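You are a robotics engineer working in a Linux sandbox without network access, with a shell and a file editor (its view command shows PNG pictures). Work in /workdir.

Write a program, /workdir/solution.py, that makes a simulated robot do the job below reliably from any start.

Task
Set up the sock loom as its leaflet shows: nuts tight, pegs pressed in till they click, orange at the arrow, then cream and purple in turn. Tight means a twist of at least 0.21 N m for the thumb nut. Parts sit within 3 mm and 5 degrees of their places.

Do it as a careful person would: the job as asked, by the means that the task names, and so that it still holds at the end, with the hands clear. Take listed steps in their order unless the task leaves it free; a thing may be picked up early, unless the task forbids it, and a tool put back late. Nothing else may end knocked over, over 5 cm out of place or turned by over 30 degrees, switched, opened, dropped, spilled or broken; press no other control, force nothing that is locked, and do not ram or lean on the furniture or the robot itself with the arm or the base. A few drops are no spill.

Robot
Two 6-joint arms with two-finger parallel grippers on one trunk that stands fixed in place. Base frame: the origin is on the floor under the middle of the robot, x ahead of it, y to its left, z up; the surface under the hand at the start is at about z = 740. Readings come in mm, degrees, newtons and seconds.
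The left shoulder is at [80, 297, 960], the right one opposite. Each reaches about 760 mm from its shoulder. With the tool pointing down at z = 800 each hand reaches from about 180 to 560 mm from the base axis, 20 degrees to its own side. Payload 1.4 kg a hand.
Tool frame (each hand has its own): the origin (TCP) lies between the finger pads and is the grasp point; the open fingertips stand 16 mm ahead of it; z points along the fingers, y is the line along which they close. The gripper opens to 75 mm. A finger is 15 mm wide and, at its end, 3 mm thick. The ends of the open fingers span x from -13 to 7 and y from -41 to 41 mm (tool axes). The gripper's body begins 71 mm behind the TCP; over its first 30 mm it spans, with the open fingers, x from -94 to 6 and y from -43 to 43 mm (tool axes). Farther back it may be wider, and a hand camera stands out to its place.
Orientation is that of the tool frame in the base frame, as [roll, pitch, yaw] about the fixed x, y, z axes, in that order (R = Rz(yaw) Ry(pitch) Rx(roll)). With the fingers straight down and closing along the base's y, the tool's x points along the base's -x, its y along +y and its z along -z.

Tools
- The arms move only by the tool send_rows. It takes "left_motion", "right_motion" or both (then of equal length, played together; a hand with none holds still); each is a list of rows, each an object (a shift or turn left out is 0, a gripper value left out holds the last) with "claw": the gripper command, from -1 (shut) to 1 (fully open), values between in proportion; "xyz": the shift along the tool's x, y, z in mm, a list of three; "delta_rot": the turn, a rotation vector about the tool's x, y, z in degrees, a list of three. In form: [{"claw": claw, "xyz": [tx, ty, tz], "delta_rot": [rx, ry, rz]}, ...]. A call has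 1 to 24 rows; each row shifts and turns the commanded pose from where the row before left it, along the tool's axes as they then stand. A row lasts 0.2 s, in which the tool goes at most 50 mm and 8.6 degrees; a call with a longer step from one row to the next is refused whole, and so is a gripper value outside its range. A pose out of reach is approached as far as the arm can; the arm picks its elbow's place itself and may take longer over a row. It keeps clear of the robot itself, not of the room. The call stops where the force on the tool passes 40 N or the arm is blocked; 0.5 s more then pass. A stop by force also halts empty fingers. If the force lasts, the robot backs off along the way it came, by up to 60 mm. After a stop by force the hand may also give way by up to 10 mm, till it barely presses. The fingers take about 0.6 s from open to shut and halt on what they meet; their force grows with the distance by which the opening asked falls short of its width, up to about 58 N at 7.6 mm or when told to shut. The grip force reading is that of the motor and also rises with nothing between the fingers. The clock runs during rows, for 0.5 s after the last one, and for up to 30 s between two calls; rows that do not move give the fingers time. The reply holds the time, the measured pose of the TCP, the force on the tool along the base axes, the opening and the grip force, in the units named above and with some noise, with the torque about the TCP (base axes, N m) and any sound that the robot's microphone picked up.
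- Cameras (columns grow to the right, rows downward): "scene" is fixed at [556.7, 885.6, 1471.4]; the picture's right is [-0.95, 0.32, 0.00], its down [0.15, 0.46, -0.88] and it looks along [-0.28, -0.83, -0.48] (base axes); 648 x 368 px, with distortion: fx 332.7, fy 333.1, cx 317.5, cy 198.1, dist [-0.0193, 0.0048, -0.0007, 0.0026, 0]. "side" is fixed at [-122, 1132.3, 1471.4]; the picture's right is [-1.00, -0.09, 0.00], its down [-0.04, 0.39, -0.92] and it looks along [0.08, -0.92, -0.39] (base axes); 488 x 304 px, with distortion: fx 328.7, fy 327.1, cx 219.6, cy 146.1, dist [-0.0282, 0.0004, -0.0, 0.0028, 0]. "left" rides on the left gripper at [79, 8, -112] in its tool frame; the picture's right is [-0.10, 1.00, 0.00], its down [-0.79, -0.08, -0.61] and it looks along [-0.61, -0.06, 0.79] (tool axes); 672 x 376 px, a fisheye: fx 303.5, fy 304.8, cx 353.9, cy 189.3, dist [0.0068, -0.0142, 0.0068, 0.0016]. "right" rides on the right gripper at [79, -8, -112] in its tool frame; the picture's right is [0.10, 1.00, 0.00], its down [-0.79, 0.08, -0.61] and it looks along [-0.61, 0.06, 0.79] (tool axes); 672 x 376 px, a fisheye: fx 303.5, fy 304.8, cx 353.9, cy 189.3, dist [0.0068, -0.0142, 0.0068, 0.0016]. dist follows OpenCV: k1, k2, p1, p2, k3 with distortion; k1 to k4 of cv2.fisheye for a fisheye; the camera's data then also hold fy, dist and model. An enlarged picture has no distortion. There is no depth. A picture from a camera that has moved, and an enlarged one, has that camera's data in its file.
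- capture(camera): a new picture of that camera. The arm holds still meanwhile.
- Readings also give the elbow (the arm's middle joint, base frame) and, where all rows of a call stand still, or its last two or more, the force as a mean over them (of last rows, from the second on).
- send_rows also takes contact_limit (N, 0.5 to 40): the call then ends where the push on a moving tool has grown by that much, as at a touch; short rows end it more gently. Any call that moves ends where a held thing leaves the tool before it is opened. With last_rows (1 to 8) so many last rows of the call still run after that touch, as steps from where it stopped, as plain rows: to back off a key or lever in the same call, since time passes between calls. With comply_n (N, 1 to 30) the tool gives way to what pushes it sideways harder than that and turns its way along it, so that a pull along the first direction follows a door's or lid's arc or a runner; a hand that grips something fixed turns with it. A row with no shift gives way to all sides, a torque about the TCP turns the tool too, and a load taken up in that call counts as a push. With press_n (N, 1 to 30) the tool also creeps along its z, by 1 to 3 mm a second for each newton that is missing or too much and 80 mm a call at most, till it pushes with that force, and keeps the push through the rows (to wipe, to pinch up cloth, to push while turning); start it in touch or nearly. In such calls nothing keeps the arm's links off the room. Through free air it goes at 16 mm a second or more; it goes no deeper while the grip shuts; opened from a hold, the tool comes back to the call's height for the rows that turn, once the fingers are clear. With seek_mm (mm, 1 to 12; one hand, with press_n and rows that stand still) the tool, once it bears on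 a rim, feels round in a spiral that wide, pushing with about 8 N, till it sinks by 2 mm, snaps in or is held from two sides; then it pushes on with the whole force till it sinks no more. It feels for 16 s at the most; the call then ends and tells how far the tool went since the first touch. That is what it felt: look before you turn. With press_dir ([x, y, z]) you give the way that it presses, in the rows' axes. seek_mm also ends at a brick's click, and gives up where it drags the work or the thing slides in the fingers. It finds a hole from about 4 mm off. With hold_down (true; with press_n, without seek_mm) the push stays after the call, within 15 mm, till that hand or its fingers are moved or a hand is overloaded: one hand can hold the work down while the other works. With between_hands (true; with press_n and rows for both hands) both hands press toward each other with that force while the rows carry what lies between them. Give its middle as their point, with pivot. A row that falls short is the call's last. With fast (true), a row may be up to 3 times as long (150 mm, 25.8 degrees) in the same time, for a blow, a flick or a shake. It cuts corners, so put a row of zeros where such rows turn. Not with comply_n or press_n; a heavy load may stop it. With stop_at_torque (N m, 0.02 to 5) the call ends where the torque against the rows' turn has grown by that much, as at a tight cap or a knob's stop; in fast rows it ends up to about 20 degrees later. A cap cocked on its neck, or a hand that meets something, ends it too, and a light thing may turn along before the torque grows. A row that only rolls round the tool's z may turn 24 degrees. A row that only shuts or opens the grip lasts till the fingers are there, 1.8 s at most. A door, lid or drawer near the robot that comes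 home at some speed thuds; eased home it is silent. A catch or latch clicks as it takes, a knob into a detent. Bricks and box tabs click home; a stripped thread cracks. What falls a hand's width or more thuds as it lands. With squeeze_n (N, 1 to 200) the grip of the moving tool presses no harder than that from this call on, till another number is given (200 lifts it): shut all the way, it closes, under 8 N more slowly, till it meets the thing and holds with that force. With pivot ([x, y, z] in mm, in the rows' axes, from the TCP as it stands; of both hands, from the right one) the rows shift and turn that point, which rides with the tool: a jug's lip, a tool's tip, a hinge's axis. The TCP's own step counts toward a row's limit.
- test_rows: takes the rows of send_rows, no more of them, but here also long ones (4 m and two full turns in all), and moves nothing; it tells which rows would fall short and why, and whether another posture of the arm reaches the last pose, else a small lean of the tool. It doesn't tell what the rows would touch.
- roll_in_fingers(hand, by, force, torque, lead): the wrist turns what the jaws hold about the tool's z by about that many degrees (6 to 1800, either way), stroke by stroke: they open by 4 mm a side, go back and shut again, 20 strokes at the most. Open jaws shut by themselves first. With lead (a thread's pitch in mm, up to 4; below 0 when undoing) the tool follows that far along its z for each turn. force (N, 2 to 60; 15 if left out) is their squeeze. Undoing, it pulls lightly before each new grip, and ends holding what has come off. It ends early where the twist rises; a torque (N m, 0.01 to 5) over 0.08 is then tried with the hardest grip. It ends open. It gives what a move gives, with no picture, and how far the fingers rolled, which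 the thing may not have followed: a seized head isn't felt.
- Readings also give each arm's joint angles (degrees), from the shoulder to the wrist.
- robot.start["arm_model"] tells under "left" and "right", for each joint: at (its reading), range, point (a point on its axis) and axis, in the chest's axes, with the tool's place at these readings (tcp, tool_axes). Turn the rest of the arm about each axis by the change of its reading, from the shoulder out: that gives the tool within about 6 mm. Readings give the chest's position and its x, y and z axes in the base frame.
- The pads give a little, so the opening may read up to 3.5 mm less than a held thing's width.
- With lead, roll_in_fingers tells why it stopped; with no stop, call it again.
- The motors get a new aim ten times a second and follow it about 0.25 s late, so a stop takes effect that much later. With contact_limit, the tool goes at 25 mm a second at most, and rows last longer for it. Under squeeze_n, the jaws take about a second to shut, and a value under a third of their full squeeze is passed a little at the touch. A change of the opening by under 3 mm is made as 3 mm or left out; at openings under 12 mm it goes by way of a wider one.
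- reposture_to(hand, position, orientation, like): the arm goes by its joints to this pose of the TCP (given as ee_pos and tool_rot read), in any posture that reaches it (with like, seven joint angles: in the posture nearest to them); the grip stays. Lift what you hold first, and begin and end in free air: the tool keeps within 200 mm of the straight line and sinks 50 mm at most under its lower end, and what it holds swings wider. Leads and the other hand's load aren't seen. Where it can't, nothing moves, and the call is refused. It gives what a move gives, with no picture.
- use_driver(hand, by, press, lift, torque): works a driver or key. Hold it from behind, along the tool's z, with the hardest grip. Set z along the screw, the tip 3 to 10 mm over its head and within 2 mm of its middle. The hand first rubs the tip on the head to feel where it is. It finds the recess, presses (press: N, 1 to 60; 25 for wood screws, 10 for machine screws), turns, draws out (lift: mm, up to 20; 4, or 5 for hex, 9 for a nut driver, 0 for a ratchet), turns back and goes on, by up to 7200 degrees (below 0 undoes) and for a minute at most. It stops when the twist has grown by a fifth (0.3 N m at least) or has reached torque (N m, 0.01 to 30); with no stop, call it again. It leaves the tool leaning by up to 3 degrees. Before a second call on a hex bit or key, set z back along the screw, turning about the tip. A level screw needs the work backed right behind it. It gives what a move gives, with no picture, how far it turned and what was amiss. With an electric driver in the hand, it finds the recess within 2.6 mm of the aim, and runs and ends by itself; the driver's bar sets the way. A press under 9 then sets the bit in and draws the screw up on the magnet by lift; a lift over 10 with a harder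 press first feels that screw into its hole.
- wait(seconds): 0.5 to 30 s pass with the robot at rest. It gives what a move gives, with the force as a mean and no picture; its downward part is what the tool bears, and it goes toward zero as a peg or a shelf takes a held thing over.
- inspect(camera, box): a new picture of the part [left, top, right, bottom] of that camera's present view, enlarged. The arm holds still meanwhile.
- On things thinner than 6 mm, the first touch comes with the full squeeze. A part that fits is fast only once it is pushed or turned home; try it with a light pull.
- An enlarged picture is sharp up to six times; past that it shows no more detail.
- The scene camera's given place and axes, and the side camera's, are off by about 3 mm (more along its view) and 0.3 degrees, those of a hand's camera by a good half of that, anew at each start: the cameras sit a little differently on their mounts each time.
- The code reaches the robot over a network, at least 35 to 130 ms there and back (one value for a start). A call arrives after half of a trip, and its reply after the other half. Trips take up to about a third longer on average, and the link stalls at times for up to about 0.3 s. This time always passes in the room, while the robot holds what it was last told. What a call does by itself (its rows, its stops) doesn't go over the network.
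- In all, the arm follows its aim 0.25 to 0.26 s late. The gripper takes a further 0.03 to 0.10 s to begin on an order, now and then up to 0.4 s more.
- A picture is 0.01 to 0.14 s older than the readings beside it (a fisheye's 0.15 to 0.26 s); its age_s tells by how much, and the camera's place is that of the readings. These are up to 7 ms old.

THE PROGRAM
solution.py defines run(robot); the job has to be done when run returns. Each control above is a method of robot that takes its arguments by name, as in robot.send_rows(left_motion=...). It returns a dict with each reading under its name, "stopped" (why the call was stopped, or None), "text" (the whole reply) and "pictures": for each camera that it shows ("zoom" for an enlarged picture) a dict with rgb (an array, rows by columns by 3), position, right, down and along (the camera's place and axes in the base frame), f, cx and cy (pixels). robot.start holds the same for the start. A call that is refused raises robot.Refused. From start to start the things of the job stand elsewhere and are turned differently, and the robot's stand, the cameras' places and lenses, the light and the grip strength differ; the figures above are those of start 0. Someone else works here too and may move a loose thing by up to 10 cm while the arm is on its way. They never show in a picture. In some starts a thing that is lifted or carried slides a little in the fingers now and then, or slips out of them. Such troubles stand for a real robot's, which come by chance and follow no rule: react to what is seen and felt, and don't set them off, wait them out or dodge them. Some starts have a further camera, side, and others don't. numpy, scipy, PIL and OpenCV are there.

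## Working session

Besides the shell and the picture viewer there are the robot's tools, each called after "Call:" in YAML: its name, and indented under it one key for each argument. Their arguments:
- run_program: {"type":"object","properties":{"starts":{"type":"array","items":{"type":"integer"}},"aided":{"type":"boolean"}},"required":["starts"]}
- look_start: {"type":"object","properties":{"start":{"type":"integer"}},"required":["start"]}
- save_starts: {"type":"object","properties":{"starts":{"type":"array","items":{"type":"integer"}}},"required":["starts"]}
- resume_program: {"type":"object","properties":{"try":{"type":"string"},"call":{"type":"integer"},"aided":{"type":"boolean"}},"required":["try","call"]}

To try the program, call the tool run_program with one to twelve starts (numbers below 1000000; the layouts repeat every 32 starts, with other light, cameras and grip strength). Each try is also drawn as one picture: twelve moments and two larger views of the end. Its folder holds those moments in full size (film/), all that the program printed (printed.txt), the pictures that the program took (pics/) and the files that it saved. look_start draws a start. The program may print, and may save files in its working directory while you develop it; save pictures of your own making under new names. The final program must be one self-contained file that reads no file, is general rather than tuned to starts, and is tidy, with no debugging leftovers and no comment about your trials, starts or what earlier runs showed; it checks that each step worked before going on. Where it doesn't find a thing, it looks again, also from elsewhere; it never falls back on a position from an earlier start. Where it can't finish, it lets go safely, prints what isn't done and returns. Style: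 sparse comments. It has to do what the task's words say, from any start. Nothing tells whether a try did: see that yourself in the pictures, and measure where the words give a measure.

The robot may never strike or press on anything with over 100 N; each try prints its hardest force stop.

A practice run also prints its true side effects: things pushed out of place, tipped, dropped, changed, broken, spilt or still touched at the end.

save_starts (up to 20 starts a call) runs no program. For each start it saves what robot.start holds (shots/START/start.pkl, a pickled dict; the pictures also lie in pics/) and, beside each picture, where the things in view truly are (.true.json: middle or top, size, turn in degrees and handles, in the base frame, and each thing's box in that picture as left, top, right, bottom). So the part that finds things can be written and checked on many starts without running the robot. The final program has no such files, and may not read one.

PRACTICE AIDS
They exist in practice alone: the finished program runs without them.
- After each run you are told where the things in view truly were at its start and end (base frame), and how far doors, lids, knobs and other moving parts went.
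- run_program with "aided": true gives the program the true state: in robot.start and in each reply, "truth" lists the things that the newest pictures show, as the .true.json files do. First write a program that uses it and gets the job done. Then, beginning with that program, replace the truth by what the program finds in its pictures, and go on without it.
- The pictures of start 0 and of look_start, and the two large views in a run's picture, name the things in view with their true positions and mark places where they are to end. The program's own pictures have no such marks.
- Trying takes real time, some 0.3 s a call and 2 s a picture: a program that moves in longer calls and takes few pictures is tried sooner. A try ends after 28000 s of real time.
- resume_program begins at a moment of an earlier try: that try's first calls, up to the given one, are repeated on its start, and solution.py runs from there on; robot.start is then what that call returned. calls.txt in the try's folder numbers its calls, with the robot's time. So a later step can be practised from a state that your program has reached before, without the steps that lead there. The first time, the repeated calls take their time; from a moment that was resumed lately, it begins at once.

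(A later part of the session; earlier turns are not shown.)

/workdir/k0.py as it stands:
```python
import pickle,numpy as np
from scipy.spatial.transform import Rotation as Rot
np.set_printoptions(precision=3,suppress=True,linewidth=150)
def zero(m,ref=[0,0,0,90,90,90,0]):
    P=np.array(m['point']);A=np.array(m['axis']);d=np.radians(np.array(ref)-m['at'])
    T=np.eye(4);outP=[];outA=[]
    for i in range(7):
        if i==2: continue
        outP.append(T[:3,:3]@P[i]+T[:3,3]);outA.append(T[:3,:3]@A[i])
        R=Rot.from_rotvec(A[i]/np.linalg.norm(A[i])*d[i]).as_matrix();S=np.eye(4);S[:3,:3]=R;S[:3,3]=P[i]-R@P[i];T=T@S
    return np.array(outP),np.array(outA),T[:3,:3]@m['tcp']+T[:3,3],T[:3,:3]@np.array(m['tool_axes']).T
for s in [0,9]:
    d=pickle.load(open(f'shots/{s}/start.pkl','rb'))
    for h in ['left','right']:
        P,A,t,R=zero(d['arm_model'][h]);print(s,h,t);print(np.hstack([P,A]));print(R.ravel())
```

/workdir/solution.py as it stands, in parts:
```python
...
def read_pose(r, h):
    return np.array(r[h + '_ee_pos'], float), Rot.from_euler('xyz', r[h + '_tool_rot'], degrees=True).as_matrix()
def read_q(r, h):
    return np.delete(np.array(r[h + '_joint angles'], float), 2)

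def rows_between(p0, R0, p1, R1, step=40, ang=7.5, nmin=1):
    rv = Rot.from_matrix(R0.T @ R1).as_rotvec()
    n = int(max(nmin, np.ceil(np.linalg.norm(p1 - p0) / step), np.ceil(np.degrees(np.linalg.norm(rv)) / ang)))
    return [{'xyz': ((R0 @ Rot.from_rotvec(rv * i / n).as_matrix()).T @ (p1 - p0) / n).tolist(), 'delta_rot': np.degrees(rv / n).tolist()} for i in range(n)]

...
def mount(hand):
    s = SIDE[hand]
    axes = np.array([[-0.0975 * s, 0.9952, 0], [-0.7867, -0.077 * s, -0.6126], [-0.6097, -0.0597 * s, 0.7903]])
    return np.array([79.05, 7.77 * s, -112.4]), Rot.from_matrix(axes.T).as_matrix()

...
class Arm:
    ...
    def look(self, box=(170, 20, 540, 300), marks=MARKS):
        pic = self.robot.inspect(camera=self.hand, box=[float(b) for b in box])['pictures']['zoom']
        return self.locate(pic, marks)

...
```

View /workdir/v/a.png

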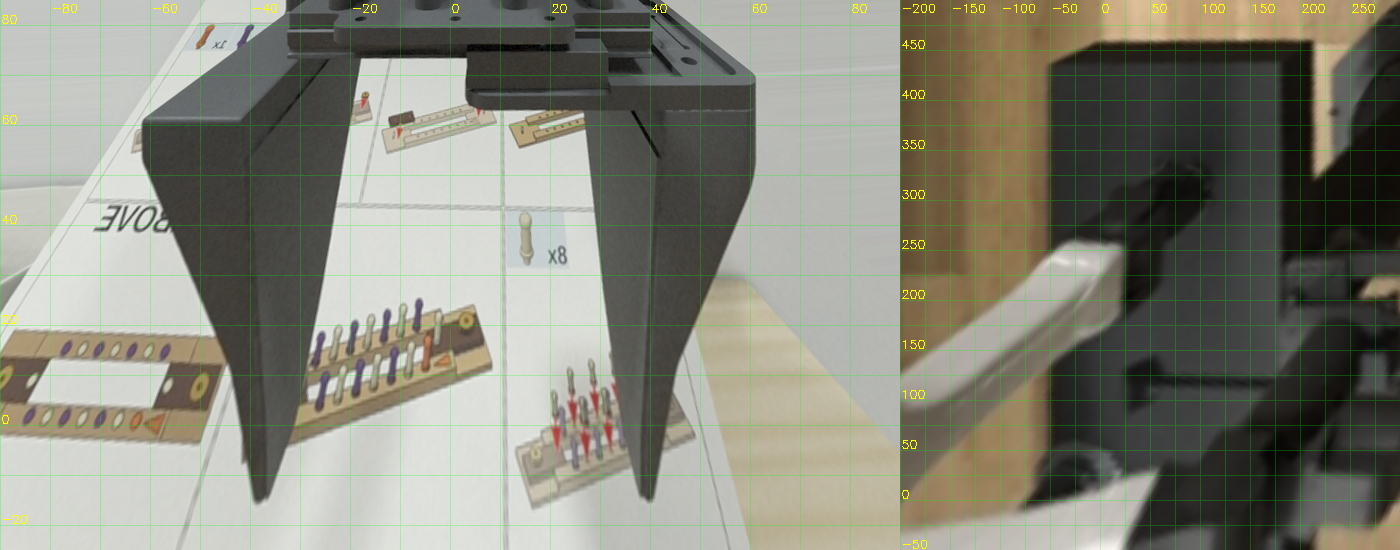

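```bash
cd /workdir
mkdir -p src old && mv c?.py e?.py k0.py x[1-6].py g?.py assoc.pkl caldata.pkl old/ 
cat > src/a_kin.py <<'E'
"""Sets up the sock loom: two bridges, two thumb nuts, then sixteen pegs, in the leaflet's order.

Lengths are mm and angles degrees. The scene frame has the base's axes and its origin under the loom's middle.
"""
import cv2
import numpy as np
from numpy.linalg import norm
from scipy.spatial.transform import Rotation

UP = np.array([0.0, 0.0, 1.0])
DOWN = np.diag([-1.0, 1.0, -1.0])


class Trouble(Exception):
    """A step did not work; the caller looks again and retries."""


def unit(v):
    return np.asarray(v, float) / norm(v, axis=-1, keepdims=True)


def expm(v):
    return Rotation.from_rotvec(v).as_matrix()


def logm(R):
    return Rotation.from_matrix(R).as_rotvec()


def rot(axis, degrees):
    a = np.radians(np.asarray(degrees, float))
    i = 'xyz'.index(axis)
    j, k = (i + 1) % 3, (i + 2) % 3
    R = np.zeros(a.shape + (3, 3))
    R[..., i, i] = 1
    R[..., j, j] = R[..., k, k] = np.cos(a)
    R[..., j, k], R[..., k, j] = -np.sin(a), np.sin(a)
    return R


def apply(R, v):
    return (R @ np.asarray(v, float)[..., None])[..., 0]


def place(p, R, points):
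    return p[..., None, :] + points @ np.swapaxes(R, -1, -2)


def grid(*axes):
    return [g.ravel() for g in np.meshgrid(*[np.asarray(a, float) for a in axes], indexing='ij')]


def heading(v):
    return np.degrees(np.arctan2(v[..., 1], v[..., 0]))


def tool(yaw=0.0, lean=0.0, side=0.0):
    """Fingers down; a lean swings them towards yaw and lowers the camera, side tilts the closing line."""
    return rot('z', yaw) @ rot('x', side) @ rot('y', -np.asarray(lean, float)) @ DOWN


# ---------------------------------------------------------------- kinematics

SIDE = {'left': 1.0, 'right': -1.0}
Q_LO = np.array([-148.0, -88, 20, -88, 2, -118])
Q_HI = np.array([173.0, 118, 175, 88, 178, 118])
TCP = np.array([44.0, 0, 166.3])


def foot(hand):
    return np.array([60.0, 300 * SIDE[hand], 960])


def chain(hand, q):
    s = SIDE[hand]
    R0 = rot('z', -s * q[..., 0])
    R1 = R0 @ rot('y', q[..., 1])
    R2 = R1 @ rot('y', q[..., 2] - 90)
    R3 = R2 @ rot('y', q[..., 3] - 90)
    R4 = R3 @ rot('x', s * (q[..., 4] - 90))
    R = R4 @ rot('z', s * q[..., 5]) @ DOWN
    shoulder = foot(hand) + R0 @ [20.0, 0, 0]
    elbow = shoulder + R1 @ [0, 0, 264.0]
    wrist = elbow + R2 @ [245.0, 0, 60]
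    cuff = wrist + R3 @ [0, 0, -74.0]
    axes = [-s * R0[..., 2], R0[..., 1], R0[..., 1], R0[..., 1], s * R3[..., 0], s * R4[..., 2]]
    return cuff + R @ TCP, R, [foot(hand), shoulder, elbow, wrist, cuff, cuff], axes, (R1, R2, R3)


def fk(hand, q):
    return chain(hand, q)[:2]


def ik(hand, p, R):
    s = SIDE[hand]
    w = p - R @ TCP - foot(hand)
    yaw = heading(w)
    L = rot('z', -yaw) @ R @ DOWN
    pitch = np.arctan2(L[..., 0, 2], L[..., 2, 2])
    tilt = np.degrees(-np.arcsin(np.clip(L[..., 1, 2], -1, 1)))
    roll = np.degrees(np.arctan2(L[..., 1, 0], L[..., 1, 1]))
    x = np.hypot(w[..., 0], w[..., 1]) - 20 + 74 * np.sin(pitch)
    z = w[..., 2] + 74 * np.cos(pitch)
    upper, fore, d = 264.0, np.hypot(245, 60), np.hypot(x, z)
    bend = np.arccos(np.clip((d * d - upper ** 2 - fore ** 2) / (2 * upper * fore), -1, 1))
    q1 = np.degrees(np.arctan2(x, z) - np.arctan2(fore * np.sin(bend), upper + fore * np.cos(bend)))
    q2 = np.degrees(bend + np.arctan2(60, 245))
    return np.stack([-s * yaw, q1, q2, np.degrees(pitch) - q1 - q2 + 180, 90 + s * tilt, s * roll], -1)


def gravity(hand, q):
    _, R, (_, shoulder, elbow, wrist, cuff, _), axes, _ = chain(hand, q)
    masses = [(1.2, (shoulder + elbow) / 2, 1), (1.0, (elbow + wrist) / 2, 2), (0.4, (wrist + cuff) / 2, 3),
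              (0.9, cuff + R @ [10, 0, 50.0], 5)]
    torque = np.zeros(np.shape(q))
    for j, at in enumerate((shoulder, elbow, wrist, cuff, cuff), 1):
        arm = sum(0.0098 * mass * (centre - at) for mass, centre, last in masses if last >= j)
        torque[..., j] = arm[..., 0] * axes[j][..., 1] - arm[..., 1] * axes[j][..., 0]
    return torque


# The read pose is off the true one by joint errors (offset, sine, cosine, sag) and small link errors.
Q_MID = np.array([15.0, 35, 85, 50, 90, 0])
LOOM_GUESS = np.array([490.0, -140, 0])
ERROR_SD = np.r_[2.5, 1.5, 1.0, 0.01, 2.5, 2.5, 1.5, 0.4, 3.0, 2.5, 1.5, 0.5, 3.0, 2.0, 1.5, 1.2, 2.5, 1.0, 1.5, 2.0,
                 3.0, 0.3, 0.3, 2.0, 120, 120, 5, [0.7] * 3, [1.5] * 3, [0.3] * 3, [2.0] * 9]
ORIGIN = slice(24, 27)


def true_pose(hand, q, errors):
    a = np.radians(q - Q_MID)
    terms = np.stack([np.ones_like(a), np.sin(a), np.cos(a) - 1, gravity(hand, q)], -1)
    shape = errors.shape[:-1]
    shift, lean, at_tool, twist, *at_links = np.moveaxis(errors[..., 24:].reshape(shape + (7, 3)), -2, 0)
    p, R, _, _, links = chain(hand, q + (terms * errors[..., :24].reshape(shape + (6, 4))).sum(-1))
    p = p + apply(R, at_tool) + sum(apply(L, d) for L, d in zip(links, at_links))
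    lean = expm(np.radians(lean))
    return apply(lean, p - foot(hand)) + foot(hand) + shift - LOOM_GUESS, lean @ R @ expm(np.radians(twist))


E
cat > src/b_world.py <<'E'
# ---------------------------------------------------------------- the kit and the hand

TABLE_Z, MAT_Z, PLATE_Z, RACK_Z, RAIL_Z, STUD_Z = 740.0, 751.0, 761.0, 765.0, 773.0, 787.0


def mirrored(x0, x1, y0, y1, top):
    return [(x0, x1, y0, y1, top), (x0, x1, -y1, -y0, top)]


MAT = (-203, 137, -410, 410, MAT_Z)
RACKS = mirrored(-170, 118, 252, 342, RACK_Z)
RAILS = [(-50, -22, -140, 140, RAIL_Z), (22, 50, -140, 140, RAIL_Z)]
PLATES = mirrored(-50, 50, 140, 205, PLATE_Z) + mirrored(-22, 22, 107, 140, PLATE_Z)
BRACKETS = mirrored(-58, -30, 186, 213, PLATE_Z) + mirrored(30, 58, 186, 213, PLATE_Z)
GROUND = np.array([(-240, 500, -900, 450, TABLE_Z), MAT] + RACKS + RAILS + PLATES + BRACKETS, float)
BACKDROP = np.array([(168, 500, -450, 330, 815), (192, 500, -130, 330, 1080)], float)
STUDS = np.array([(0, 173, STUD_Z), (0, -173, STUD_Z)])
RAIL_HOLES = np.array([(x, y, RAIL_Z) for x in (-33, 33) for y in range(90, -91, -30)])
RACK_HOLES = np.array([(x + 68 * k, s * y, RACK_Z) for s in (1, -1) for x, y in ((-145, 275), (-111, 320)) for k in range(4)])
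HOLES = np.vstack([RAIL_HOLES, RACK_HOLES])


def lathe(*profile):
    t = np.radians(np.arange(0, 360, 15))
    return np.vstack([np.c_[r * np.cos(t), r * np.sin(t), np.full(len(t), z)] for z, r in profile])


def block(x0, x1, y0, y1, top, bottom):
    return np.stack(grid((x0, x1), (y0, y1), (bottom, top)), -1)


# Convex pieces. A peg's origin is its ball's middle, with z towards the ball; a bridge's is the top of its stud hole,
# with x towards its peg hole; a nut's is the middle of its top.
PEG_TIP, PEG_COLLAR, BALL, HOLE_SPAN = -45.2, -35.2, 7.1, 54.5
SHAPES = {
    'peg': [lathe((PEG_TIP, 2.8), (-44, 3.85), (PEG_COLLAR, 3.85)), lathe((PEG_COLLAR, 7.2), (-32.7, 7.2), (-30.2, 5.6)),
            lathe((-30.2, 5.6), (-5, 5.35)), lathe((-5, 5.35), (-2.6, 6.75), (0, BALL), (3.4, 6.35), (5.7, 3.8), (6.6, 0.3))],
    'bridge': [block(-25, 67, -21.5, 21.5, 0, -12)],
    'nut': [lathe((-15, 14), (0, 14))]}


def beads(start, end, radius, count):
    return np.c_[np.linspace(start, end, count), np.full(count, radius)]


BEADS = {
    'peg': np.vstack([beads((0, 0, 0), (0, 0, -33.5), 7.2, 2), beads((0, 0, -7), (0, 0, -27), 5.7, 5), beads((0, 0, -41.5), 0, 4, 1)]),
    'bridge': np.vstack([beads((-19, y, -6), (61, y, -6), 6.5, 11) for y in (-15, 0, 15)]),
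    'nut': np.c_[lathe((-7.5, 7))[::3], np.full(8, 7.5)]}


class Thing:
    def __init__(self, kind, colour, p, R, score=1.0):
        self.kind, self.colour, self.p, self.R, self.score = kind, colour, np.array(p, float), R, score

    def at(self, *local):
        return self.p + self.R @ local

    def middle(self):
        return self.at(*{'peg': (0, 0, -19), 'bridge': (21, 0, -6), 'nut': (0, 0, -7)}[self.kind])

    def beads(self):
        return np.c_[place(self.p, self.R, BEADS[self.kind][:, :3]), BEADS[self.kind][:, 3]]


def floor_at(P):
    x, y = P[..., :1], P[..., 1:2]
    over = (x >= GROUND[:, 0]) & (x <= GROUND[:, 1]) & (y >= GROUND[:, 2]) & (y <= GROUND[:, 3])
    return np.where(over, GROUND[:, 4], TABLE_Z).max(-1)


def box_gap(P, boxes):
    x, y, z = P[..., :1], P[..., 1:2], P[..., 2:]
    d = [np.maximum(boxes[:, 0] - x, x - boxes[:, 1]), np.maximum(boxes[:, 2] - y, y - boxes[:, 3]), z - boxes[:, 4]]
    outside = np.sqrt(sum(np.maximum(v, 0) ** 2 for v in d))
    return (outside + np.minimum(np.maximum(np.maximum(d[0], d[1]), d[2]), 0)).min(-1)


def bead_gap(P, things):
    studs = [beads(s - 3 * UP, s - 19 * UP, 3.5, 5) for s in STUDS]
    spheres = np.vstack(studs + [t.beads() for t in things])
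    gap = np.full(P.shape[:-1], 40.0)
    low = P[..., 2] < spheres[:, 2].max() + 47
    if low.any():
        Q = P[low]
        near = spheres[np.all((spheres[:, :2] > Q[:, :2].min(0) - 47) & (spheres[:, :2] < Q[:, :2].max(0) + 47), 1)]
        squares = (Q ** 2).sum(1)[:, None] - 2 * Q @ near[:, :3].T + (near[:, :3] ** 2).sum(1)
        gap[low] = (np.sqrt(np.abs(squares)) - near[:, 3]).min(1, initial=40.0)
    return gap


def finger(heights):
    """Corners of the finger's cross-sections, with y measured outwards from its pad."""
    z = np.asarray(heights, float)
    back = np.interp(z, (-60, -51, -46, -33, 0, 16), (-97, -97, -75, -50, -20, -7))
    thick = np.interp(z, (-50, -12, 0, 16), (22, 7, 4.7, 2.5))
    return np.vstack([np.c_[6 + (back - 6) * a, thick * b, z] for a in (0, 0.5, 1) for b in (0, 1)])


FINGER = finger((16, 11, 5, -2, -10, -21, -33, -46, -55))
HOUSING = np.vstack([block(-97, 6, -45, 45, -58, -100), block(-45, 6, -20, 20, -62, -100), block(73, 96, -20, 20, -103, -127)])


def hand_points(opening):
    side = FINGER + [0, opening / 2, 0]
    return np.vstack([side, side * [1, -1, 1], HOUSING])


def camera_mount(hand):
    s = SIDE[hand]
    axes = np.array([[-0.0975 * s, 0.9952, 0], [-0.7867, -0.077 * s, -0.6126], [-0.6097, -0.0597 * s, 0.7903]])
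    return np.array([79.05, 7.77 * s, -112.4]), expm(logm(axes.T))


E
cat > src/c_view.py <<'E'
# ---------------------------------------------------------------- pictures

def sample(image, uv):
    flat = np.asarray(uv, np.float32).reshape(-1, 2)
    padded = np.pad(flat, ((0, -len(flat) % 512 + 512), (0, 0))).reshape(-1, 512, 2)
    out = cv2.remap(image, padded, None, cv2.INTER_LINEAR, borderMode=cv2.BORDER_REPLICATE)
    return out.reshape((-1,) + image.shape[2:])[:len(flat)].reshape(np.shape(uv)[:-1] + image.shape[2:])


class View:
    def __init__(self, picture, hand, opening):
        self.rgb = cv2.GaussianBlur(picture['rgb'].astype(np.float32), (0, 0), 0.8)
        self.f, self.centre = picture['f'], np.array([picture['cx'], picture['cy']])
        self.pos, self.axes = camera_mount(hand)
        free = np.zeros(self.rgb.shape[:2], np.uint8)
        free[3:-3, 3:-3] = 1
        pieces = [(finger(z) + [0, opening / 2, 0]) * [1, s, 1] for z in ((16, 0, -12), (-12, -33, -60)) for s in (1, -1)]
        for piece in pieces + [block(-97, 8, -62, 62, -60, -100)]:
            cv2.fillConvexPoly(free, cv2.convexHull(self.project(piece).astype(np.int32)), 0)
        self.free = cv2.erode(free, np.ones((int(self.f / 45) | 1,) * 2, np.uint8)).astype(np.float32)

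    def project(self, P):
        X = (P - self.pos) @ self.axes
        return X[..., :2] / np.maximum(X[..., 2:], 1.0) * self.f + self.centre

    def sees(self, P):
        return sample(self.free, self.project(P)) > 0.99

    def on_plane(self, uv, z):
        d = (np.asarray(uv, float) - self.centre) / self.f
        ray = np.concatenate([d, np.ones(d.shape[:-1] + (1,))], -1) @ self.axes.T
        return self.pos + ray * ((z - self.pos[2]) / np.minimum(ray[..., 2:], -1e-3))


def pixel_jacobian(f, pos, axes, P, pivot):
    """Pixels of P, and how they move as P shifts and turns about pivot."""
    X = (P - pos) @ axes
    depth = np.maximum(X[:, 2], 30.0)
    uv = X[:, :2] / depth[:, None]
    D = np.zeros((len(P), 2, 3))
    D[:, 0, 0] = D[:, 1, 1] = 1
    D[:, :, 2] = -uv
    D = D * (f / depth)[:, None, None] @ axes.T
    return uv * f, np.concatenate([D, np.cross((P - pivot)[:, None], D)], 2)


def dark_spots(view):
    red = view.rgb[..., 0]
    size = int(np.clip(15 * view.f / max(view.pos[2] - RAIL_Z, 90), 15, 121)) | 1
    ground = cv2.morphologyEx(red, cv2.MORPH_CLOSE, np.ones((size, size), np.uint8))
    t = np.radians(np.arange(0, 360, 15))
    spots = []
    for level in (0.62, 0.75):
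        for contour in cv2.findContours((red < level * ground).astype(np.uint8), cv2.RETR_LIST, cv2.CHAIN_APPROX_NONE)[0]:
            area = cv2.contourArea(contour)
            if not 15 < area < size * size or len(contour) < 8:
                continue
            (x, y), (a, b), turn = cv2.fitEllipse(contour)
            known = any(np.hypot(x - s[0], y - s[1]) < a / 2 for s in spots)
            if known or abs(area / (np.pi * a * b / 4 + 1e-9) - 1) > 0.08 or a < 0.33 * b:
                continue
            pad = 3 + 0.08 * a
            ring = np.c_[(a / 2 + pad) * np.cos(t), (b / 2 + pad) * np.sin(t)] @ rot('z', turn)[:2, :2].T + [x, y]
            rim = sample(view.rgb, ring)
            inside = ring.min() > 0 and np.all(ring.max(0) < np.array(red.shape[::-1]) - 1)
            if inside and np.all(rim[:, 0] > 0.93 * rim[:, 2]) and rim[:, 0].min() > 0.55 * np.median(rim[:, 0]):
                spots.append((x, y, b))
    return np.array(spots).reshape(-1, 3)


def match_holes(view, cov, spots):
    """Pairs dark spots with the kit's holes, growing each guess as far as one camera pose explains it."""
    info = np.linalg.inv(cov)

    def predict(d, P):
        pos = view.pos + d[:3]
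        uv, J = pixel_jacobian(view.f, pos, expm(d[3:]) @ view.axes, P, pos)
        return uv + view.centre, -J

    def fit(pairs, d, steps):
        seen, holes = np.array(pairs).T
        for _ in range(steps):
            uv, J = predict(d, HOLES[holes])
            J, r = J.reshape(-1, 6) / 0.3, (spots[seen, :2] - uv).ravel() / 0.3
            post = np.linalg.inv(info + J.T @ J)
            step = post @ (J.T @ r - info @ d)
            step /= max(1.0, norm(step[3:]) / 0.2)
            d = d + step
        return d, post, np.sum((r - J @ step) ** 2) + d @ info @ d

    def distances(d, post):
        uv, J = predict(d, HOLES)
        S = J @ post @ J.transpose(0, 2, 1)
        S = S + np.eye(2) * (0.6 + 0.05 * np.sqrt(S[:, 0, 0] + S[:, 1, 1]))[:, None, None] ** 2
        r = spots[:, None, :2] - uv
        m = np.einsum('ijk,jkl,ijl->ij', r, np.linalg.inv(S), r)
        m[:, (HOLES - view.pos - d[:3]) @ view.axes[:, 2] < 40] = np.inf
        return m, np.log(np.linalg.det(S))

    first = distances(np.zeros(6), cov)[0]
    guesses = []
    for i in np.argsort(1e3 * (first.min(1) > 16) - spots[:, 2])[::max(1, len(spots) // 5)]:
        for j in np.nonzero(first[i] < 16)[0]:
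            if any((i, j) in pairs for _, pairs in guesses):
                continue
            pairs, d = [(i, j)], np.zeros(6)
            while True:
                d, post, misfit = fit(pairs, d, 3 if len(pairs) < 3 else 1)
                m, spread = distances(d, post)
                m[[a for a, _ in pairs]] = m[:, [b for _, b in pairs]] = np.inf
                if misfit > 60 + 8 * len(pairs) or m.min() > 14:
                    break
                pairs.append(np.unravel_index(np.where(m <= 14, m + spread, np.inf).argmin(), m.shape))
            d, post, misfit = fit(pairs, d, 3)
            guesses.append((9 * len(pairs) - misfit / 2 + np.linalg.slogdet(post @ info)[1] / 2, pairs))
    guesses.sort(key=lambda g: -g[0])
    if not guesses or any(score > guesses[0][0] - 5 and not set(pairs) & set(guesses[0][1]) for score, pairs in guesses[1:]):
        return 0.0, []
    return guesses[0]


E
cat > src/e_arm.py <<'E'
# ---------------------------------------------------------------- arms

BAND = np.array([0.45, 1.2, 1.05, 0.9, 1.0, 0.8])
LAG = np.array([0.42, 0.07, 0.05, 0.06, 0.17, 0.12])
STIFFNESS = np.array([80.0, 80, 80, 10, 10, 10])
JITTER = np.array([0.1, 0.13, 0.13, 0.13, 0.15, 0.15])
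SLOP = np.array([0.07, 0.05, 0.05, 0.08, 0.12, 0.15])
SUBSETS = np.array([[k >> j & 1 for j in range(6)] for k in range(1, 64)], bool)
WIDE, CLOSE = (170, 20, 540, 300), (290, 70, 420, 200)
PARK = np.array([-25.0, -8, 100, 72, 90, 0])


def to_rows(P, R):
    back = R[:-1].transpose(0, 2, 1)
    shifts, turns = apply(back, np.diff(P, axis=0)), np.degrees(logm(back @ R[1:]))
    return [{'xyz': s.tolist(), 'delta_rot': t.tolist()} for s, t in zip(shifts, turns)]


class Arm:
    """One arm: learns its own errors from pictures, and leads each joint's command by its friction band."""

    def __init__(self, robot, hand, things):
        self.robot, self.hand, self.things = robot, hand, things
        self.errors, self.cov = np.zeros(len(ERROR_SD)), np.diag(ERROR_SD ** 2)
        self.slop = np.zeros(6)
        self.edge = np.array([-BAND, BAND]) * (1 + LAG)
        self.mount = camera_mount(hand)
        self.cmd, self.held, self.heard, self.located = None, None, '', False
        self.read(robot.start)

    def read(self, reply):
        h = self.hand
        q = ik(h, np.array(reply[h + '_ee_pos']), Rotation.from_euler('xyz', reply[h + '_tool_rot'], degrees=True).as_matrix())
        coarse = np.delete(np.array(reply[h + '_joint angles'], float), 2)
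        self.motor = q if np.all(np.abs(q - coarse) < 0.5) else coarse
        self.q = self.motor if self.cmd is None else self.motor + LAG * np.clip(self.motor - self.cmd, -BAND, BAND)
        self.opening = reply[h + '_width']
        self.heard += ' '.join(line for line in reply['text'].split('\n') if 'heard' in line)
        return reply

    def pose(self, q=None):
        return true_pose(self.hand, (self.q if q is None else q) + self.slop, self.errors)

    def joints(self, p, R):
        q = np.broadcast_to(self.q, np.shape(p)[:-1] + (6,))
        for _ in range(5):
            (true_p, true_R), (read_p, read_R) = self.pose(q), fk(self.hand, q)
            turn = read_R @ np.swapaxes(true_R, -1, -2)
            q = ik(self.hand, read_p + apply(turn, p - true_p), turn @ R)
        return q

    def margin(self, q):
        return np.minimum(q - Q_LO, Q_HI - q).min(-1)

    def clearance(self, p, R, opening=None, ignore=None):
        P = place(p, R, hand_points(self.opening if opening is None else opening))
        x, y, _ = self.errors[ORIGIN] - LOOM_GUESS
        tall = np.vstack([BACKDROP, (x - 200, x + 180, y - 440, y + 440, 893)])
        others = bead_gap(P, [t for t in self.things if t is not ignore])
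        return np.minimum(np.minimum(box_gap(P, GROUND), box_gap(P, tall) - 12), others).min(-1)

    def load_clearance(self, p, R):
        if self.held is None:
            return np.full(np.shape(p)[:-1], np.inf)
        spheres = self.held.beads()
        P = place(p, R, spheres[:, :3])
        return (np.minimum(box_gap(P, np.vstack([GROUND, BACKDROP])), bead_gap(P, self.things)) - spheres[:, 3]).min(-1)

    # -- moving

    def sync(self):
        p, R = fk(self.hand, self.motor)
        self.cmd = self.motor.copy()
        angles = Rotation.from_matrix(R).as_euler('xyz', degrees=True)
        self.read(self.robot.reposture_to(hand=self.hand, position=p.tolist(), orientation=angles.tolist()))

    def play(self, commands, rest=3, claw=None, **options):
        commands = np.vstack([self.cmd, commands])
        fine, before = [self.cmd], self.q
        for a, b, row in zip(commands, commands[1:], to_rows(*fk(self.hand, commands))):
            count = int(max(norm(row['xyz']) / 40, norm(row['delta_rot']) / 7.6, np.abs(b - a).max() / 12)) + 1
            fine += list(np.linspace(a, b, count + 1)[1:])
        fine = np.array(fine + [commands[-1]] * rest)
        rows = to_rows(*fk(self.hand, fine))
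        if claw is not None:
            rows[0]['claw'] = float(np.clip(claw / 37.5 - 1, -1, 1))
        for i in range(0, len(rows), 24):
            reply = self.robot.send_rows(**{self.hand + '_motion': rows[i:i + 24]}, **options)
            self.cmd = fine[min(i + 24, len(rows))]
            self.read(reply)
            if reply['stopped']:
                self.cmd = self.motor.copy()
                raise Trouble(reply['stopped'])
        lead, moved = self.cmd - self.q, self.q - before
        for edge, way in zip(self.edge, (-1, 1)):
            free = (moved * way > 0.25) & (lead * way > 0.4 * BAND) & (lead * way < 2 * BAND)
            edge += 0.3 * free * (lead - edge)

    def follow(self, path, **options):
        lead, last, commands = self.cmd - self.q, self.q, []
        for q in path:
            moving = np.abs(q - last) > 0.15
            lead = np.where(moving, np.where(q > last, self.edge[1], self.edge[0]), lead)
            last = np.where(moving, q, last)
            commands.append(np.clip(last + lead, Q_LO - [0, 0, 3, 0, 0, 0], Q_HI))
        self.play(commands, **options)

    def line(self, p, R=None, step=15, **options):
        p0, R0 = self.pose()
        turn = np.zeros(3) if R is None else logm(R0.T @ R)
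        count = int(max(norm(p - p0) / step, np.degrees(norm(turn)) / 6)) + 1
        t = np.arange(1, count + 1)[:, None] / count
        self.follow(self.joints(p0 + (p - p0) * t, R0 @ expm(turn * t)), **options)

    def raised(self, q, height):
        p, R = self.pose(q)
        up = self.joints(p + height * UP, R)
        return up if self.margin(up) > 0 else q - np.array([0, 1, 0, -0.4, 0, 0]) * height / 7

    def travel(self, goal, **options):
        """Goes to these joint angles on the lowest way that keeps the hand and its load clear."""
        def room(path):
            p, R = self.pose(path)
            return np.minimum(self.clearance(p, R), self.load_clearance(p, R))

        best, t = None, np.linspace(0, 1, 16)[:, None]
        ends = np.minimum(room(np.array([self.q, goal])), 14)
        for first, second in ((0, 0), (25, 0), (0, 25), (25, 25), (60, 25), (25, 60), (60, 60), (110, 110), (170, 170)):
            way = [self.q, self.raised(self.q, first), self.raised(goal, second), goal]
            path = np.vstack([a + (b - a) * t for a, b in zip(way, way[1:])])
            wanted = np.minimum(14, (ends - 2 + 0.8 * norm(path[:, None] - [self.q, goal], axis=2)).min(1))
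            spare = (room(path) - wanted).min()
            if best is None or spare > best[0]:
                best = spare, [q for q, used in zip(way[1:], (first, second, True)) if used]
            if spare > 0:
                break
        self.follow(best[1], **options)

    def miss(self, p, R, point):
        now_p, now_R = self.pose()
        return np.r_[p + R @ point - now_p - now_R @ point, np.degrees(logm(R @ now_R.T))]

    def settle(self, p, R, point=np.zeros(3), tol=0.8, weights=(1, 1, 1, 0.4, 0.4, 0.4), tries=6):
        """Nudges as few joints as will do until the tool's point is within tol of its goal."""
        weights = np.array(weights, float)
        for _ in range(tries):
            miss = self.miss(p, R, point) * weights
            if norm(miss[:3]) < tol and norm(miss[3:]) < 1.5 * tol:
                break
            P, A = self.pose(self.q + 0.1 * np.eye(7, 6, -1))
            P = P + A @ point
            J = np.hstack([P[1:] - P[0], np.degrees(logm(A[1:] @ A[0].T))]).T * 10 * weights[:, None]
            B = J * SUBSETS[:, None]
            back = B.transpose(0, 2, 1)
            steps = apply(np.linalg.inv(back @ B + 0.01 * np.eye(6)), back @ miss)
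            lead = self.cmd - self.q
            taut = lead * np.sign(steps) > 0.55 * BAND
            scatter = ((B * (JITTER * np.where(taut, 1.0, 1.5))[:, None]) ** 2).sum((1, 2))
            cost = ((miss - steps @ J.T) ** 2).sum(1) + scatter
            k = cost.argmin()
            if cost[k] > miss @ miss:
                break
            edge = np.where(steps[k] > 0, self.edge[1], self.edge[0])
            edge = np.where(taut[k], np.where(np.abs(steps[k]) < 0.6, lead, (lead + edge) / 2), edge)
            count = int(np.abs(J @ steps[k])[:3].max() / 6) + 1
            t = np.arange(1, count + 1)[:, None] / count
            self.play(np.where(SUBSETS[k], self.q + edge + steps[k] * t, self.cmd), rest=2)
        return self.miss(p, R, point)

    def strain(self, point, force, torque=np.zeros(3)):
        """How far the commands must lead the joints for the tool's point to bear this force and torque."""
        p, R, pivots, axes, _ = chain(self.hand, self.motor)
        moments = [a @ (np.cross(p + R @ point - at, force) / 1000 + torque) for at, a in zip(pivots, axes)]
        return np.degrees(np.array(moments) / STIFFNESS)

    def grip(self, opening, squeeze=200):
        self.play([self.cmd], rest=1, claw=opening, squeeze_n=squeeze)

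    # -- looking

    def look(self, box=WIDE):
        picture = self.robot.inspect(camera=self.hand, box=list(box))['pictures']['zoom']
        view = View(picture, self.hand, self.opening)
        self.locate(view)
        return view

    def locate(self, view):
        """Places the view by the kit's holes and corrects the arm's errors with it (iterated Kalman update)."""
        count = len(self.errors)
        prior = np.r_[self.errors, np.zeros(6)]
        cov = np.diag(np.r_[np.zeros(count), SLOP ** 2])
        cov[:count, :count] = self.cov

        def linearise(x):
            X = x + 0.01 * np.eye(count + 7, count + 6, -1)
            p, R = true_pose(self.hand, self.q + X[:, count:], X[:, :count])
            pos, axes = p + R @ self.mount[0], R @ self.mount[1]
            view.pos, view.axes = pos[0], axes[0]
            return np.hstack([pos[1:] - pos[0], logm(axes[1:] @ axes[0].T)]).T / 0.01

        G, x = linearise(prior), prior
        self.slop = np.zeros(6)
        spots = dark_spots(view)
        score, pairs = match_holes(view, 2 * G @ cov @ G.T, spots)
        view.holes = len(pairs) if score > 12 else 0
        if not view.holes:
            return
        seen, holes = np.array(pairs).T
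        for _ in range(6):
            uv, J = pixel_jacobian(view.f, view.pos, view.axes, HOLES[holes], view.pos)
            H, r = -J.reshape(-1, 6) @ G, (spots[seen, :2] - view.centre - uv).ravel()
            gain = np.linalg.solve(H @ cov @ H.T + np.eye(len(r)) * 0.3 ** 2, H @ cov).T
            x = prior + gain @ (r + H @ (x - prior))
            G = linearise(x)
        self.errors, self.slop, self.cov = x[:count], x[count:], (cov - gain @ H @ cov)[:count, :count]

    def viewpoint(self, target, distance, rng):
        yaw, lean, side = grid(np.arange(-135, 136, 15), np.arange(-24, 49, 8), (-30, -15, 0, 15, 30))
        R = tool(yaw, lean, side)
        sight = unit([-0.3, 0, 1])
        p = target - R @ (self.mount[0] + distance * sight)
        q = self.joints(p, R)
        slant = np.degrees(np.arccos(-(R @ sight)[:, 2]))
        cost = slant + 0.1 * np.abs(q - self.q).max(1) + 0.2 * np.abs(side) + rng.uniform(0, 5, len(q))
        order = [k for k in np.argsort(cost) if self.margin(q[k]) > 4][:150]
        clear = np.nonzero(self.clearance(p[order], R[order]) > 16)[0] if order else []
        return q[order[clear[0]]] if len(clear) else None

    def calibrate(self):
        s = SIDE[self.hand]
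        self.sync()
        for x, y in ((-70, 190), (-70, 110), (-130, 220), (-30, 260), (-130, 120)):
            self.line(np.array([x, s * y, 950.0]), tool(0, 10), step=40)
            if self.look().holes >= 7:
                break
        else:
            raise Trouble('the loom is not to be seen')
        for (x, y, z), yaw, lean, side in (((-40, 130, 880), -40, 25, 0), ((-70, 260, 870), 10, 10, 15), ((-10, 240, 870), 60, 30, -10)):
            q = self.joints(np.array([x, s * y, z], float), tool(s * yaw, lean, s * side))
            self.travel(np.clip(q, Q_LO + [0, 0, 15, 3, 3, 3], Q_HI - 3))
            self.look()


E
cat > dbg.py <<'E'
# ---- debugging layer
import pickle, time
np.set_printoptions(precision=1, suppress=True, linewidth=170)
NVIEW=[0]; TAG=['']; LAST={}
def _look(self, box=WIDE):
    r=self.robot.inspect(camera=self.hand, box=list(box)); pic=r['pictures']['zoom']
    view=View(pic,self.hand,self.opening); p,R=self.pose(); t0=time.time()
    self.locate(view); p1,R1=self.pose()
    d=dict(n=NVIEW[0],tag=TAG[0],hand=self.hand,f=pic['f'],cx=pic['cx'],cy=pic['cy'],pos=view.pos,axes=view.axes,tool=(p1,R1),before=(p,R),opening=self.opening,holes=view.holes,
           q=self.q,motor=self.motor,cmd=self.cmd,errors=self.errors,truth=r.get('truth'),t=LAST.get('t'),things=[(t.kind,t.colour,t.p,t.R,t.score) for t in self.things])
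    with open('views.pkl','ab') as f: pickle.dump(d,f)
    if VERBOSE>1: print('  view',NVIEW[0],TAG[0],self.hand,'holes',view.holes,'edges',getattr(view,'edges',0),'jump',p1-p,'%.2f'%np.degrees(norm(logm(R1@R.T))))
    NVIEW[0]+=1
    return view
Arm.look=_look
_read=Arm.read
def read(self,reply):
    LAST['t']=reply['time_s']; self.reply=reply
    return _read(self,reply)
Arm.read=read
VERBOSE=2
def info(a,tag,*more):
    r=a.reply;h=a.hand;p,R=a.pose()
    extra=[l for l in r['text'].split('\n') if not l.startswith(('left','right','chest','time'))]
    print(tag,'t%.1f'%r['time_s'],p,'F',np.array(r[h+'_ft_force']),'e',a.cmd-a.motor,'w',a.opening,r[h+'_grasp_force'],extra,*more)
E
cat > build.sh <<'E'
#!/bin/sh
cd /workdir; cat src/*.py "$@" > solution.py; python3 -m py_compile solution.py
E
chmod +x build.sh
cat > x7.py <<'E'
def run(robot):
    rng=np.random.default_rng(0); things=[]
    arms=[Arm(robot,h,things) for h in SIDE]
    for a in arms:
        s=SIDE[a.hand]; TAG[0]='cal'; a.calibrate(); seen=[]
        origin=np.round((LOOM_GUESS-a.errors[ORIGIN]-[40,10,0])/50)*50+[40,10,0]; print('origin',origin,LOOM_GUESS-a.errors[ORIGIN])
        TAG[0]='survey'
        for y in (400,290,180,60):
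            for x in (-165,-50,70):
                t=np.array([x,s*y,757.]); cell=t+np.array([[i*55,j*55,0] for i in (-1,0,1) for j in (-1,0,1)])
                if seen and np.any([v.sees(cell)&(unit(v.pos-cell)[:,2]>0.8) for v in seen],0).all(): continue
                q=a.viewpoint(t,310,rng)
                if q is None: q=a.viewpoint(t,250,rng)
                if q is None: print('no view',t); continue
                a.travel(q); seen.append(a.look())
        TAG[0]='close'
        T=[np.array(t['centre'])-origin for t in robot.start['truth']]
        T=[t for t in T if t[1]*s>0]; T.sort(key=lambda t:t[2])
        a.grip(30)
        for t in T[:4]:
            q=a.viewpoint(t,200,rng)
            if q is None: print('no view',t); continue
            a.travel(q); a.look()
        a.travel(PARK); info(a,'park')
E
./build.sh dbg.py x7.py; ls runs/010_start0/pics | head -5
```

```text
000_left.json
000_left.png
000_right.json
000_right.png
000_scene.json
```

Call:
run_program:
  starts: [0]
  aided: true

```text
start 0: the program crashed; ended at 13 s after 10 calls; force stops 0; side effects: none; picture: runs/012_start0/film.png
truly, at the start (base frame, mm): loom bridge middle [257.0, 87.0, 757.0], turned 77.0 degrees; loom bridge middle [305.0, -237.0, 757.0], turned -90.0 degrees; thumb nut middle [315.0, -50.0, 758.0], turned -90.0 degrees; thumb nut middle [299.0, -102.0, 758.0], turned 110.0 degrees; loom peg middle [375.0, 328.0, 754.0], turned 88.0 degrees; loom peg middle [421.0, -482.0, 758.0], turned 11.0 degrees; loom peg middle [309.0, 139.0, 758.0], turned -177.0 degrees; loom peg middle [290.0, -312.0, 758.0], turned 176.0 degrees; loom peg middle [340.0, 268.0, 758.0], turned 76.0 degrees; loom peg middle [310.0, -447.0, 758.0], turned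 -99.0 degrees; loom peg middle [352.0, 151.0, 758.0], turned 109.0 degrees; loom peg middle [338.0, -336.0, 758.0], turned -95.0 degrees; loom peg middle [431.0, 185.0, 779.0], turned -90.0 degrees; loom peg middle [431.0, -365.0, 779.0], turned -90.0 degrees; loom peg middle [459.0, 291.0, 758.0], turned 96.0 degrees; loom peg middle [460.0, -458.0, 758.0], turned 142.0 degrees
truly, at the end (base frame, mm): loom bridge middle [257.0, 87.0, 757.0], turned 77.0 degrees; loom bridge middle [305.0, -237.0, 757.0], turned -90.0 degrees; thumb nut middle [315.0, -50.0, 758.0], turned -90.0 degrees; thumb nut middle [299.0, -102.0, 758.0], turned 110.0 degrees; loom peg middle [375.0, 328.0, 754.0], turned 88.0 degrees; loom peg middle [421.0, -482.0, 758.0], turned 11.0 degrees; loom peg middle [309.0, 139.0, 758.0], turned -177.0 degrees; loom peg middle [290.0, -312.0, 758.0], turned 176.0 degrees; loom peg middle [340.0, 268.0, 758.0], turned 76.0 degrees; loom peg middle [310.0, -447.0, 758.0], turned -99.0 degrees; loom peg middle [352.0, 151.0, 758.0], turned 109.0 degrees; loom peg middle [338.0, -336.0, 758.0], turned -95.0 degrees; loom peg middle [431.0, 185.0, 779.0], turned -90.0 degrees; loom peg middle [431.0, -365.0, 779.0], turned -90.0 degrees; loom peg middle [459.0, 291.0, 758.0], turned 96.0 degrees; loom peg middle [460.0, -458.0, 758.0], turned 142.0 degrees
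  view 0 cal left holes 18 edges 0 jump [ 50.  -47.7   1.6] 5.05
  view 1 cal left holes 13 edges 0 jump [-2.7  2.1  0.3] 0.48
  view 2 cal left holes 7 edges 0 jump [ 3.9 -1.3  0.3] 0.72
  view 3 cal left holes 4 edges 0 jump [ 0.6 -0.4 -0.5] 0.14
origin [440. -90.   0.] [437.8 -91.1  -0.3]
Traceback (most recent call last):
  File "solution.py", line 658, in run
    a.travel(q); seen.append(a.look())
    ~~~~~~~~^^^
  File "solution.py", line 512, in travel
    self.follow(best[1], **options)
    ~~~~~~~~~~~^^^^^^^^^^^^^^^^^^^^
  File "solution.py", line 481, in follow
    self.play(commands, **options)
    ~~~~~~~~~^^^^^^^^^^^^^^^^^^^^^
  File "solution.py", line 463, in play
    reply = self.robot.send_rows(**{self.hand + '_motion': rows[i:i + 24]}, **options)
Refused: row 1 steps farther than a row can; nothing moved
```

```bash
cd /workdir && python3 - <<'E'
s=open('src/e_arm.py').read()
s=s.replace("""        for a, b, row in zip(commands, commands[1:], to_rows(*fk(self.hand, commands))):
            count = int(max(norm(row['xyz']) / 40, norm(row['delta_rot']) / 7.6, np.abs(b - a).max() / 12)) + 1
            fine += list(np.linspace(a, b, count + 1)[1:])
""","""        for a, b in zip(commands, commands[1:]):
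            trial = to_rows(*fk(self.hand, np.linspace(a, b, 9)))
            pace = 8 * max(max(norm(row['xyz']) / 42, norm(row['delta_rot']) / 8) for row in trial)
            fine += list(np.linspace(a, b, int(max(pace, np.abs(b - a).max() / 12)) + 2)[1:])
""")
open('src/e_arm.py','w').write(s)
E
./build.sh dbg.py x7.py
```

```text
(no output)
```

Call:
run_program:
  starts: [0]
  aided: true

```text
start 0: the program ran to its end; ended at 98 s after 68 calls; force stops 0; side effects: none; picture: runs/013_start0/film.png
truly, at the start (base frame, mm): loom bridge middle [257.0, 87.0, 757.0], turned 77.0 degrees; loom bridge middle [305.0, -237.0, 757.0], turned -90.0 degrees; thumb nut middle [315.0, -50.0, 758.0], turned -90.0 degrees; thumb nut middle [299.0, -102.0, 758.0], turned 110.0 degrees; loom peg middle [375.0, 328.0, 754.0], turned 88.0 degrees; loom peg middle [421.0, -482.0, 758.0], turned 11.0 degrees; loom peg middle [309.0, 139.0, 758.0], turned -177.0 degrees; loom peg middle [290.0, -312.0, 758.0], turned 176.0 degrees; loom peg middle [340.0, 268.0, 758.0], turned 76.0 degrees; loom peg middle [310.0, -447.0, 758.0], turned -99.0 degrees; loom peg middle [352.0, 151.0, 758.0], turned 109.0 degrees; loom peg middle [338.0, -336.0, 758.0], turned -95.0 degrees; loom peg middle [431.0, 185.0, 779.0], turned -90.0 degrees; loom peg middle [431.0, -365.0, 779.0], turned -90.0 degrees; loom peg middle [459.0, 291.0, 758.0], turned 96.0 degrees; loom peg middle [460.0, -458.0, 758.0], turned 142.0 degrees
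truly, at the end (base frame, mm): loom bridge middle [257.0, 87.0, 757.0], turned 77.0 degrees; loom bridge middle [305.0, -237.0, 757.0], turned -90.0 degrees; thumb nut middle [315.0, -50.0, 758.0], turned -90.0 degrees; thumb nut middle [299.0, -102.0, 758.0], turned 110.0 degrees; loom peg middle [375.0, 328.0, 754.0], turned 88.0 degrees; loom peg middle [421.0, -482.0, 758.0], turned 11.0 degrees; loom peg middle [309.0, 139.0, 758.0], turned -177.0 degrees; loom peg middle [290.0, -312.0, 758.0], turned 176.0 degrees; loom peg middle [340.0, 268.0, 758.0], turned 76.0 degrees; loom peg middle [310.0, -447.0, 758.0], turned -99.0 degrees; loom peg middle [352.0, 151.0, 758.0], turned 109.0 degrees; loom peg middle [338.0, -336.0, 758.0], turned -95.0 degrees; loom peg middle [431.0, 185.0, 779.0], turned -90.0 degrees; loom peg middle [431.0, -365.0, 779.0], turned -90.0 degrees; loom peg middle [459.0, 291.0, 758.0], turned 96.0 degrees; loom peg middle [460.0, -458.0, 758.0], turned 142.0 degrees
  view 0 cal left holes 18 edges 0 jump [ 50.  -47.9   1.6] 4.99
  view 1 cal left holes 12 edges 0 jump [-2.2  2.5 -0.4] 0.37
  view 2 cal left holes 7 edges 0 jump [ 2.6 -1.6  0.7] 0.56
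  view 3 cal left holes 4 edges 0 jump [ 0.2  0.3 -0.1] 0.16
origin [440. -90.   0.] [437.1 -91.   -0.2]
  view 4 survey left holes 5 edges 0 jump [0.9 0.6 2.2] 0.71
  view 5 survey left holes 5 edges 0 jump [-0.   0.3  0.2] 0.11
  view 6 survey left holes 4 edges 0 jump [-0.1  1.3 -0.3] 0.32
  view 7 survey left holes 6 edges 0 jump [ 0.2 -1.5  0.6] 0.30
  view 8 survey left holes 12 edges 0 jump [ 1.1  0.5 -0.3] 0.22
  view 9 survey left holes 12 edges 0 jump [-0.3 -1.5  0. ] 0.20
  view 10 survey left holes 11 edges 0 jump [1.  1.5 0.5] 0.38
  view 11 close left holes 0 edges 0 jump [ 0.1 -0.4  0.1] 0.10
  view 12 close left holes 4 edges 0 jump [-1.3 -0.6 -0.1] 0.24
  view 13 close left holes 7 edges 0 jump [ 0.2  0.9 -0.2] 0.20
  view 14 close left holes 4 edges 0 jump [ 0.4 -0.4  0.1] 0.22
park t47.1 [-148.9  494.  1035.1] F [ 0.3 -1.1 -2.5] e [-0.2 -0.5 -1.3  1.   1.  -0.6] w 30.2 0.0 []
  view 15 cal right holes 10 edges 0 jump [ 47.  -50.4   1.4] 5.18
  view 16 cal right holes 12 edges 0 jump [ 0.1 -1.6 -2. ] 0.42
  view 17 cal right holes 7 edges 0 jump [-0.   1.6  1. ] 0.20
  view 18 cal right holes 4 edges 0 jump [0.6 0.7 0. ] 0.44
origin [440. -90.   0.] [417.1 -93.8  -1.5]
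  view 19 survey right holes 3 edges 0 jump [ 0.7 -1.4 -0.2] 0.36
  view 20 survey right holes 6 edges 0 jump [-0.4  0.6 -4.8] 0.88
  view 21 survey right holes 6 edges 0 jump [-0.8 -0.8 -0.5] 0.22
  view 22 survey right holes 7 edges 0 jump [ 0.4 -0.  -0.2] 0.16
  view 23 survey right holes 9 edges 0 jump [ 0.4 -0.2 -0.9] 0.26
  view 24 survey right holes 8 edges 0 jump [-0.9  0.3 -0. ] 0.17
  view 25 survey right holes 11 edges 0 jump [ 0.2 -0.5 -0.9] 0.22
  view 26 survey right holes 12 edges 0 jump [-0.6  1.3  0.8] 0.19
  view 27 close right holes 0 edges 0 jump [ 0.3 -0.5 -0.3] 0.12
  view 28 close right holes 7 edges 0 jump [0.2 0.3 0.1] 0.09
  view 29 close right holes 0 edges 0 jump [-0.1 -0.1 -0. ] 0.05
  view 30 close right holes 0 edges 0 jump [0. 0. 0.] 0.00
park t98.2 [-154.5 -311.2 1033.2] F [ 0.5  0.1 -1.9] e [-0.2 -0.3 -0.9  0.6  0.7 -0.8] w 30.5 0.1 []
```

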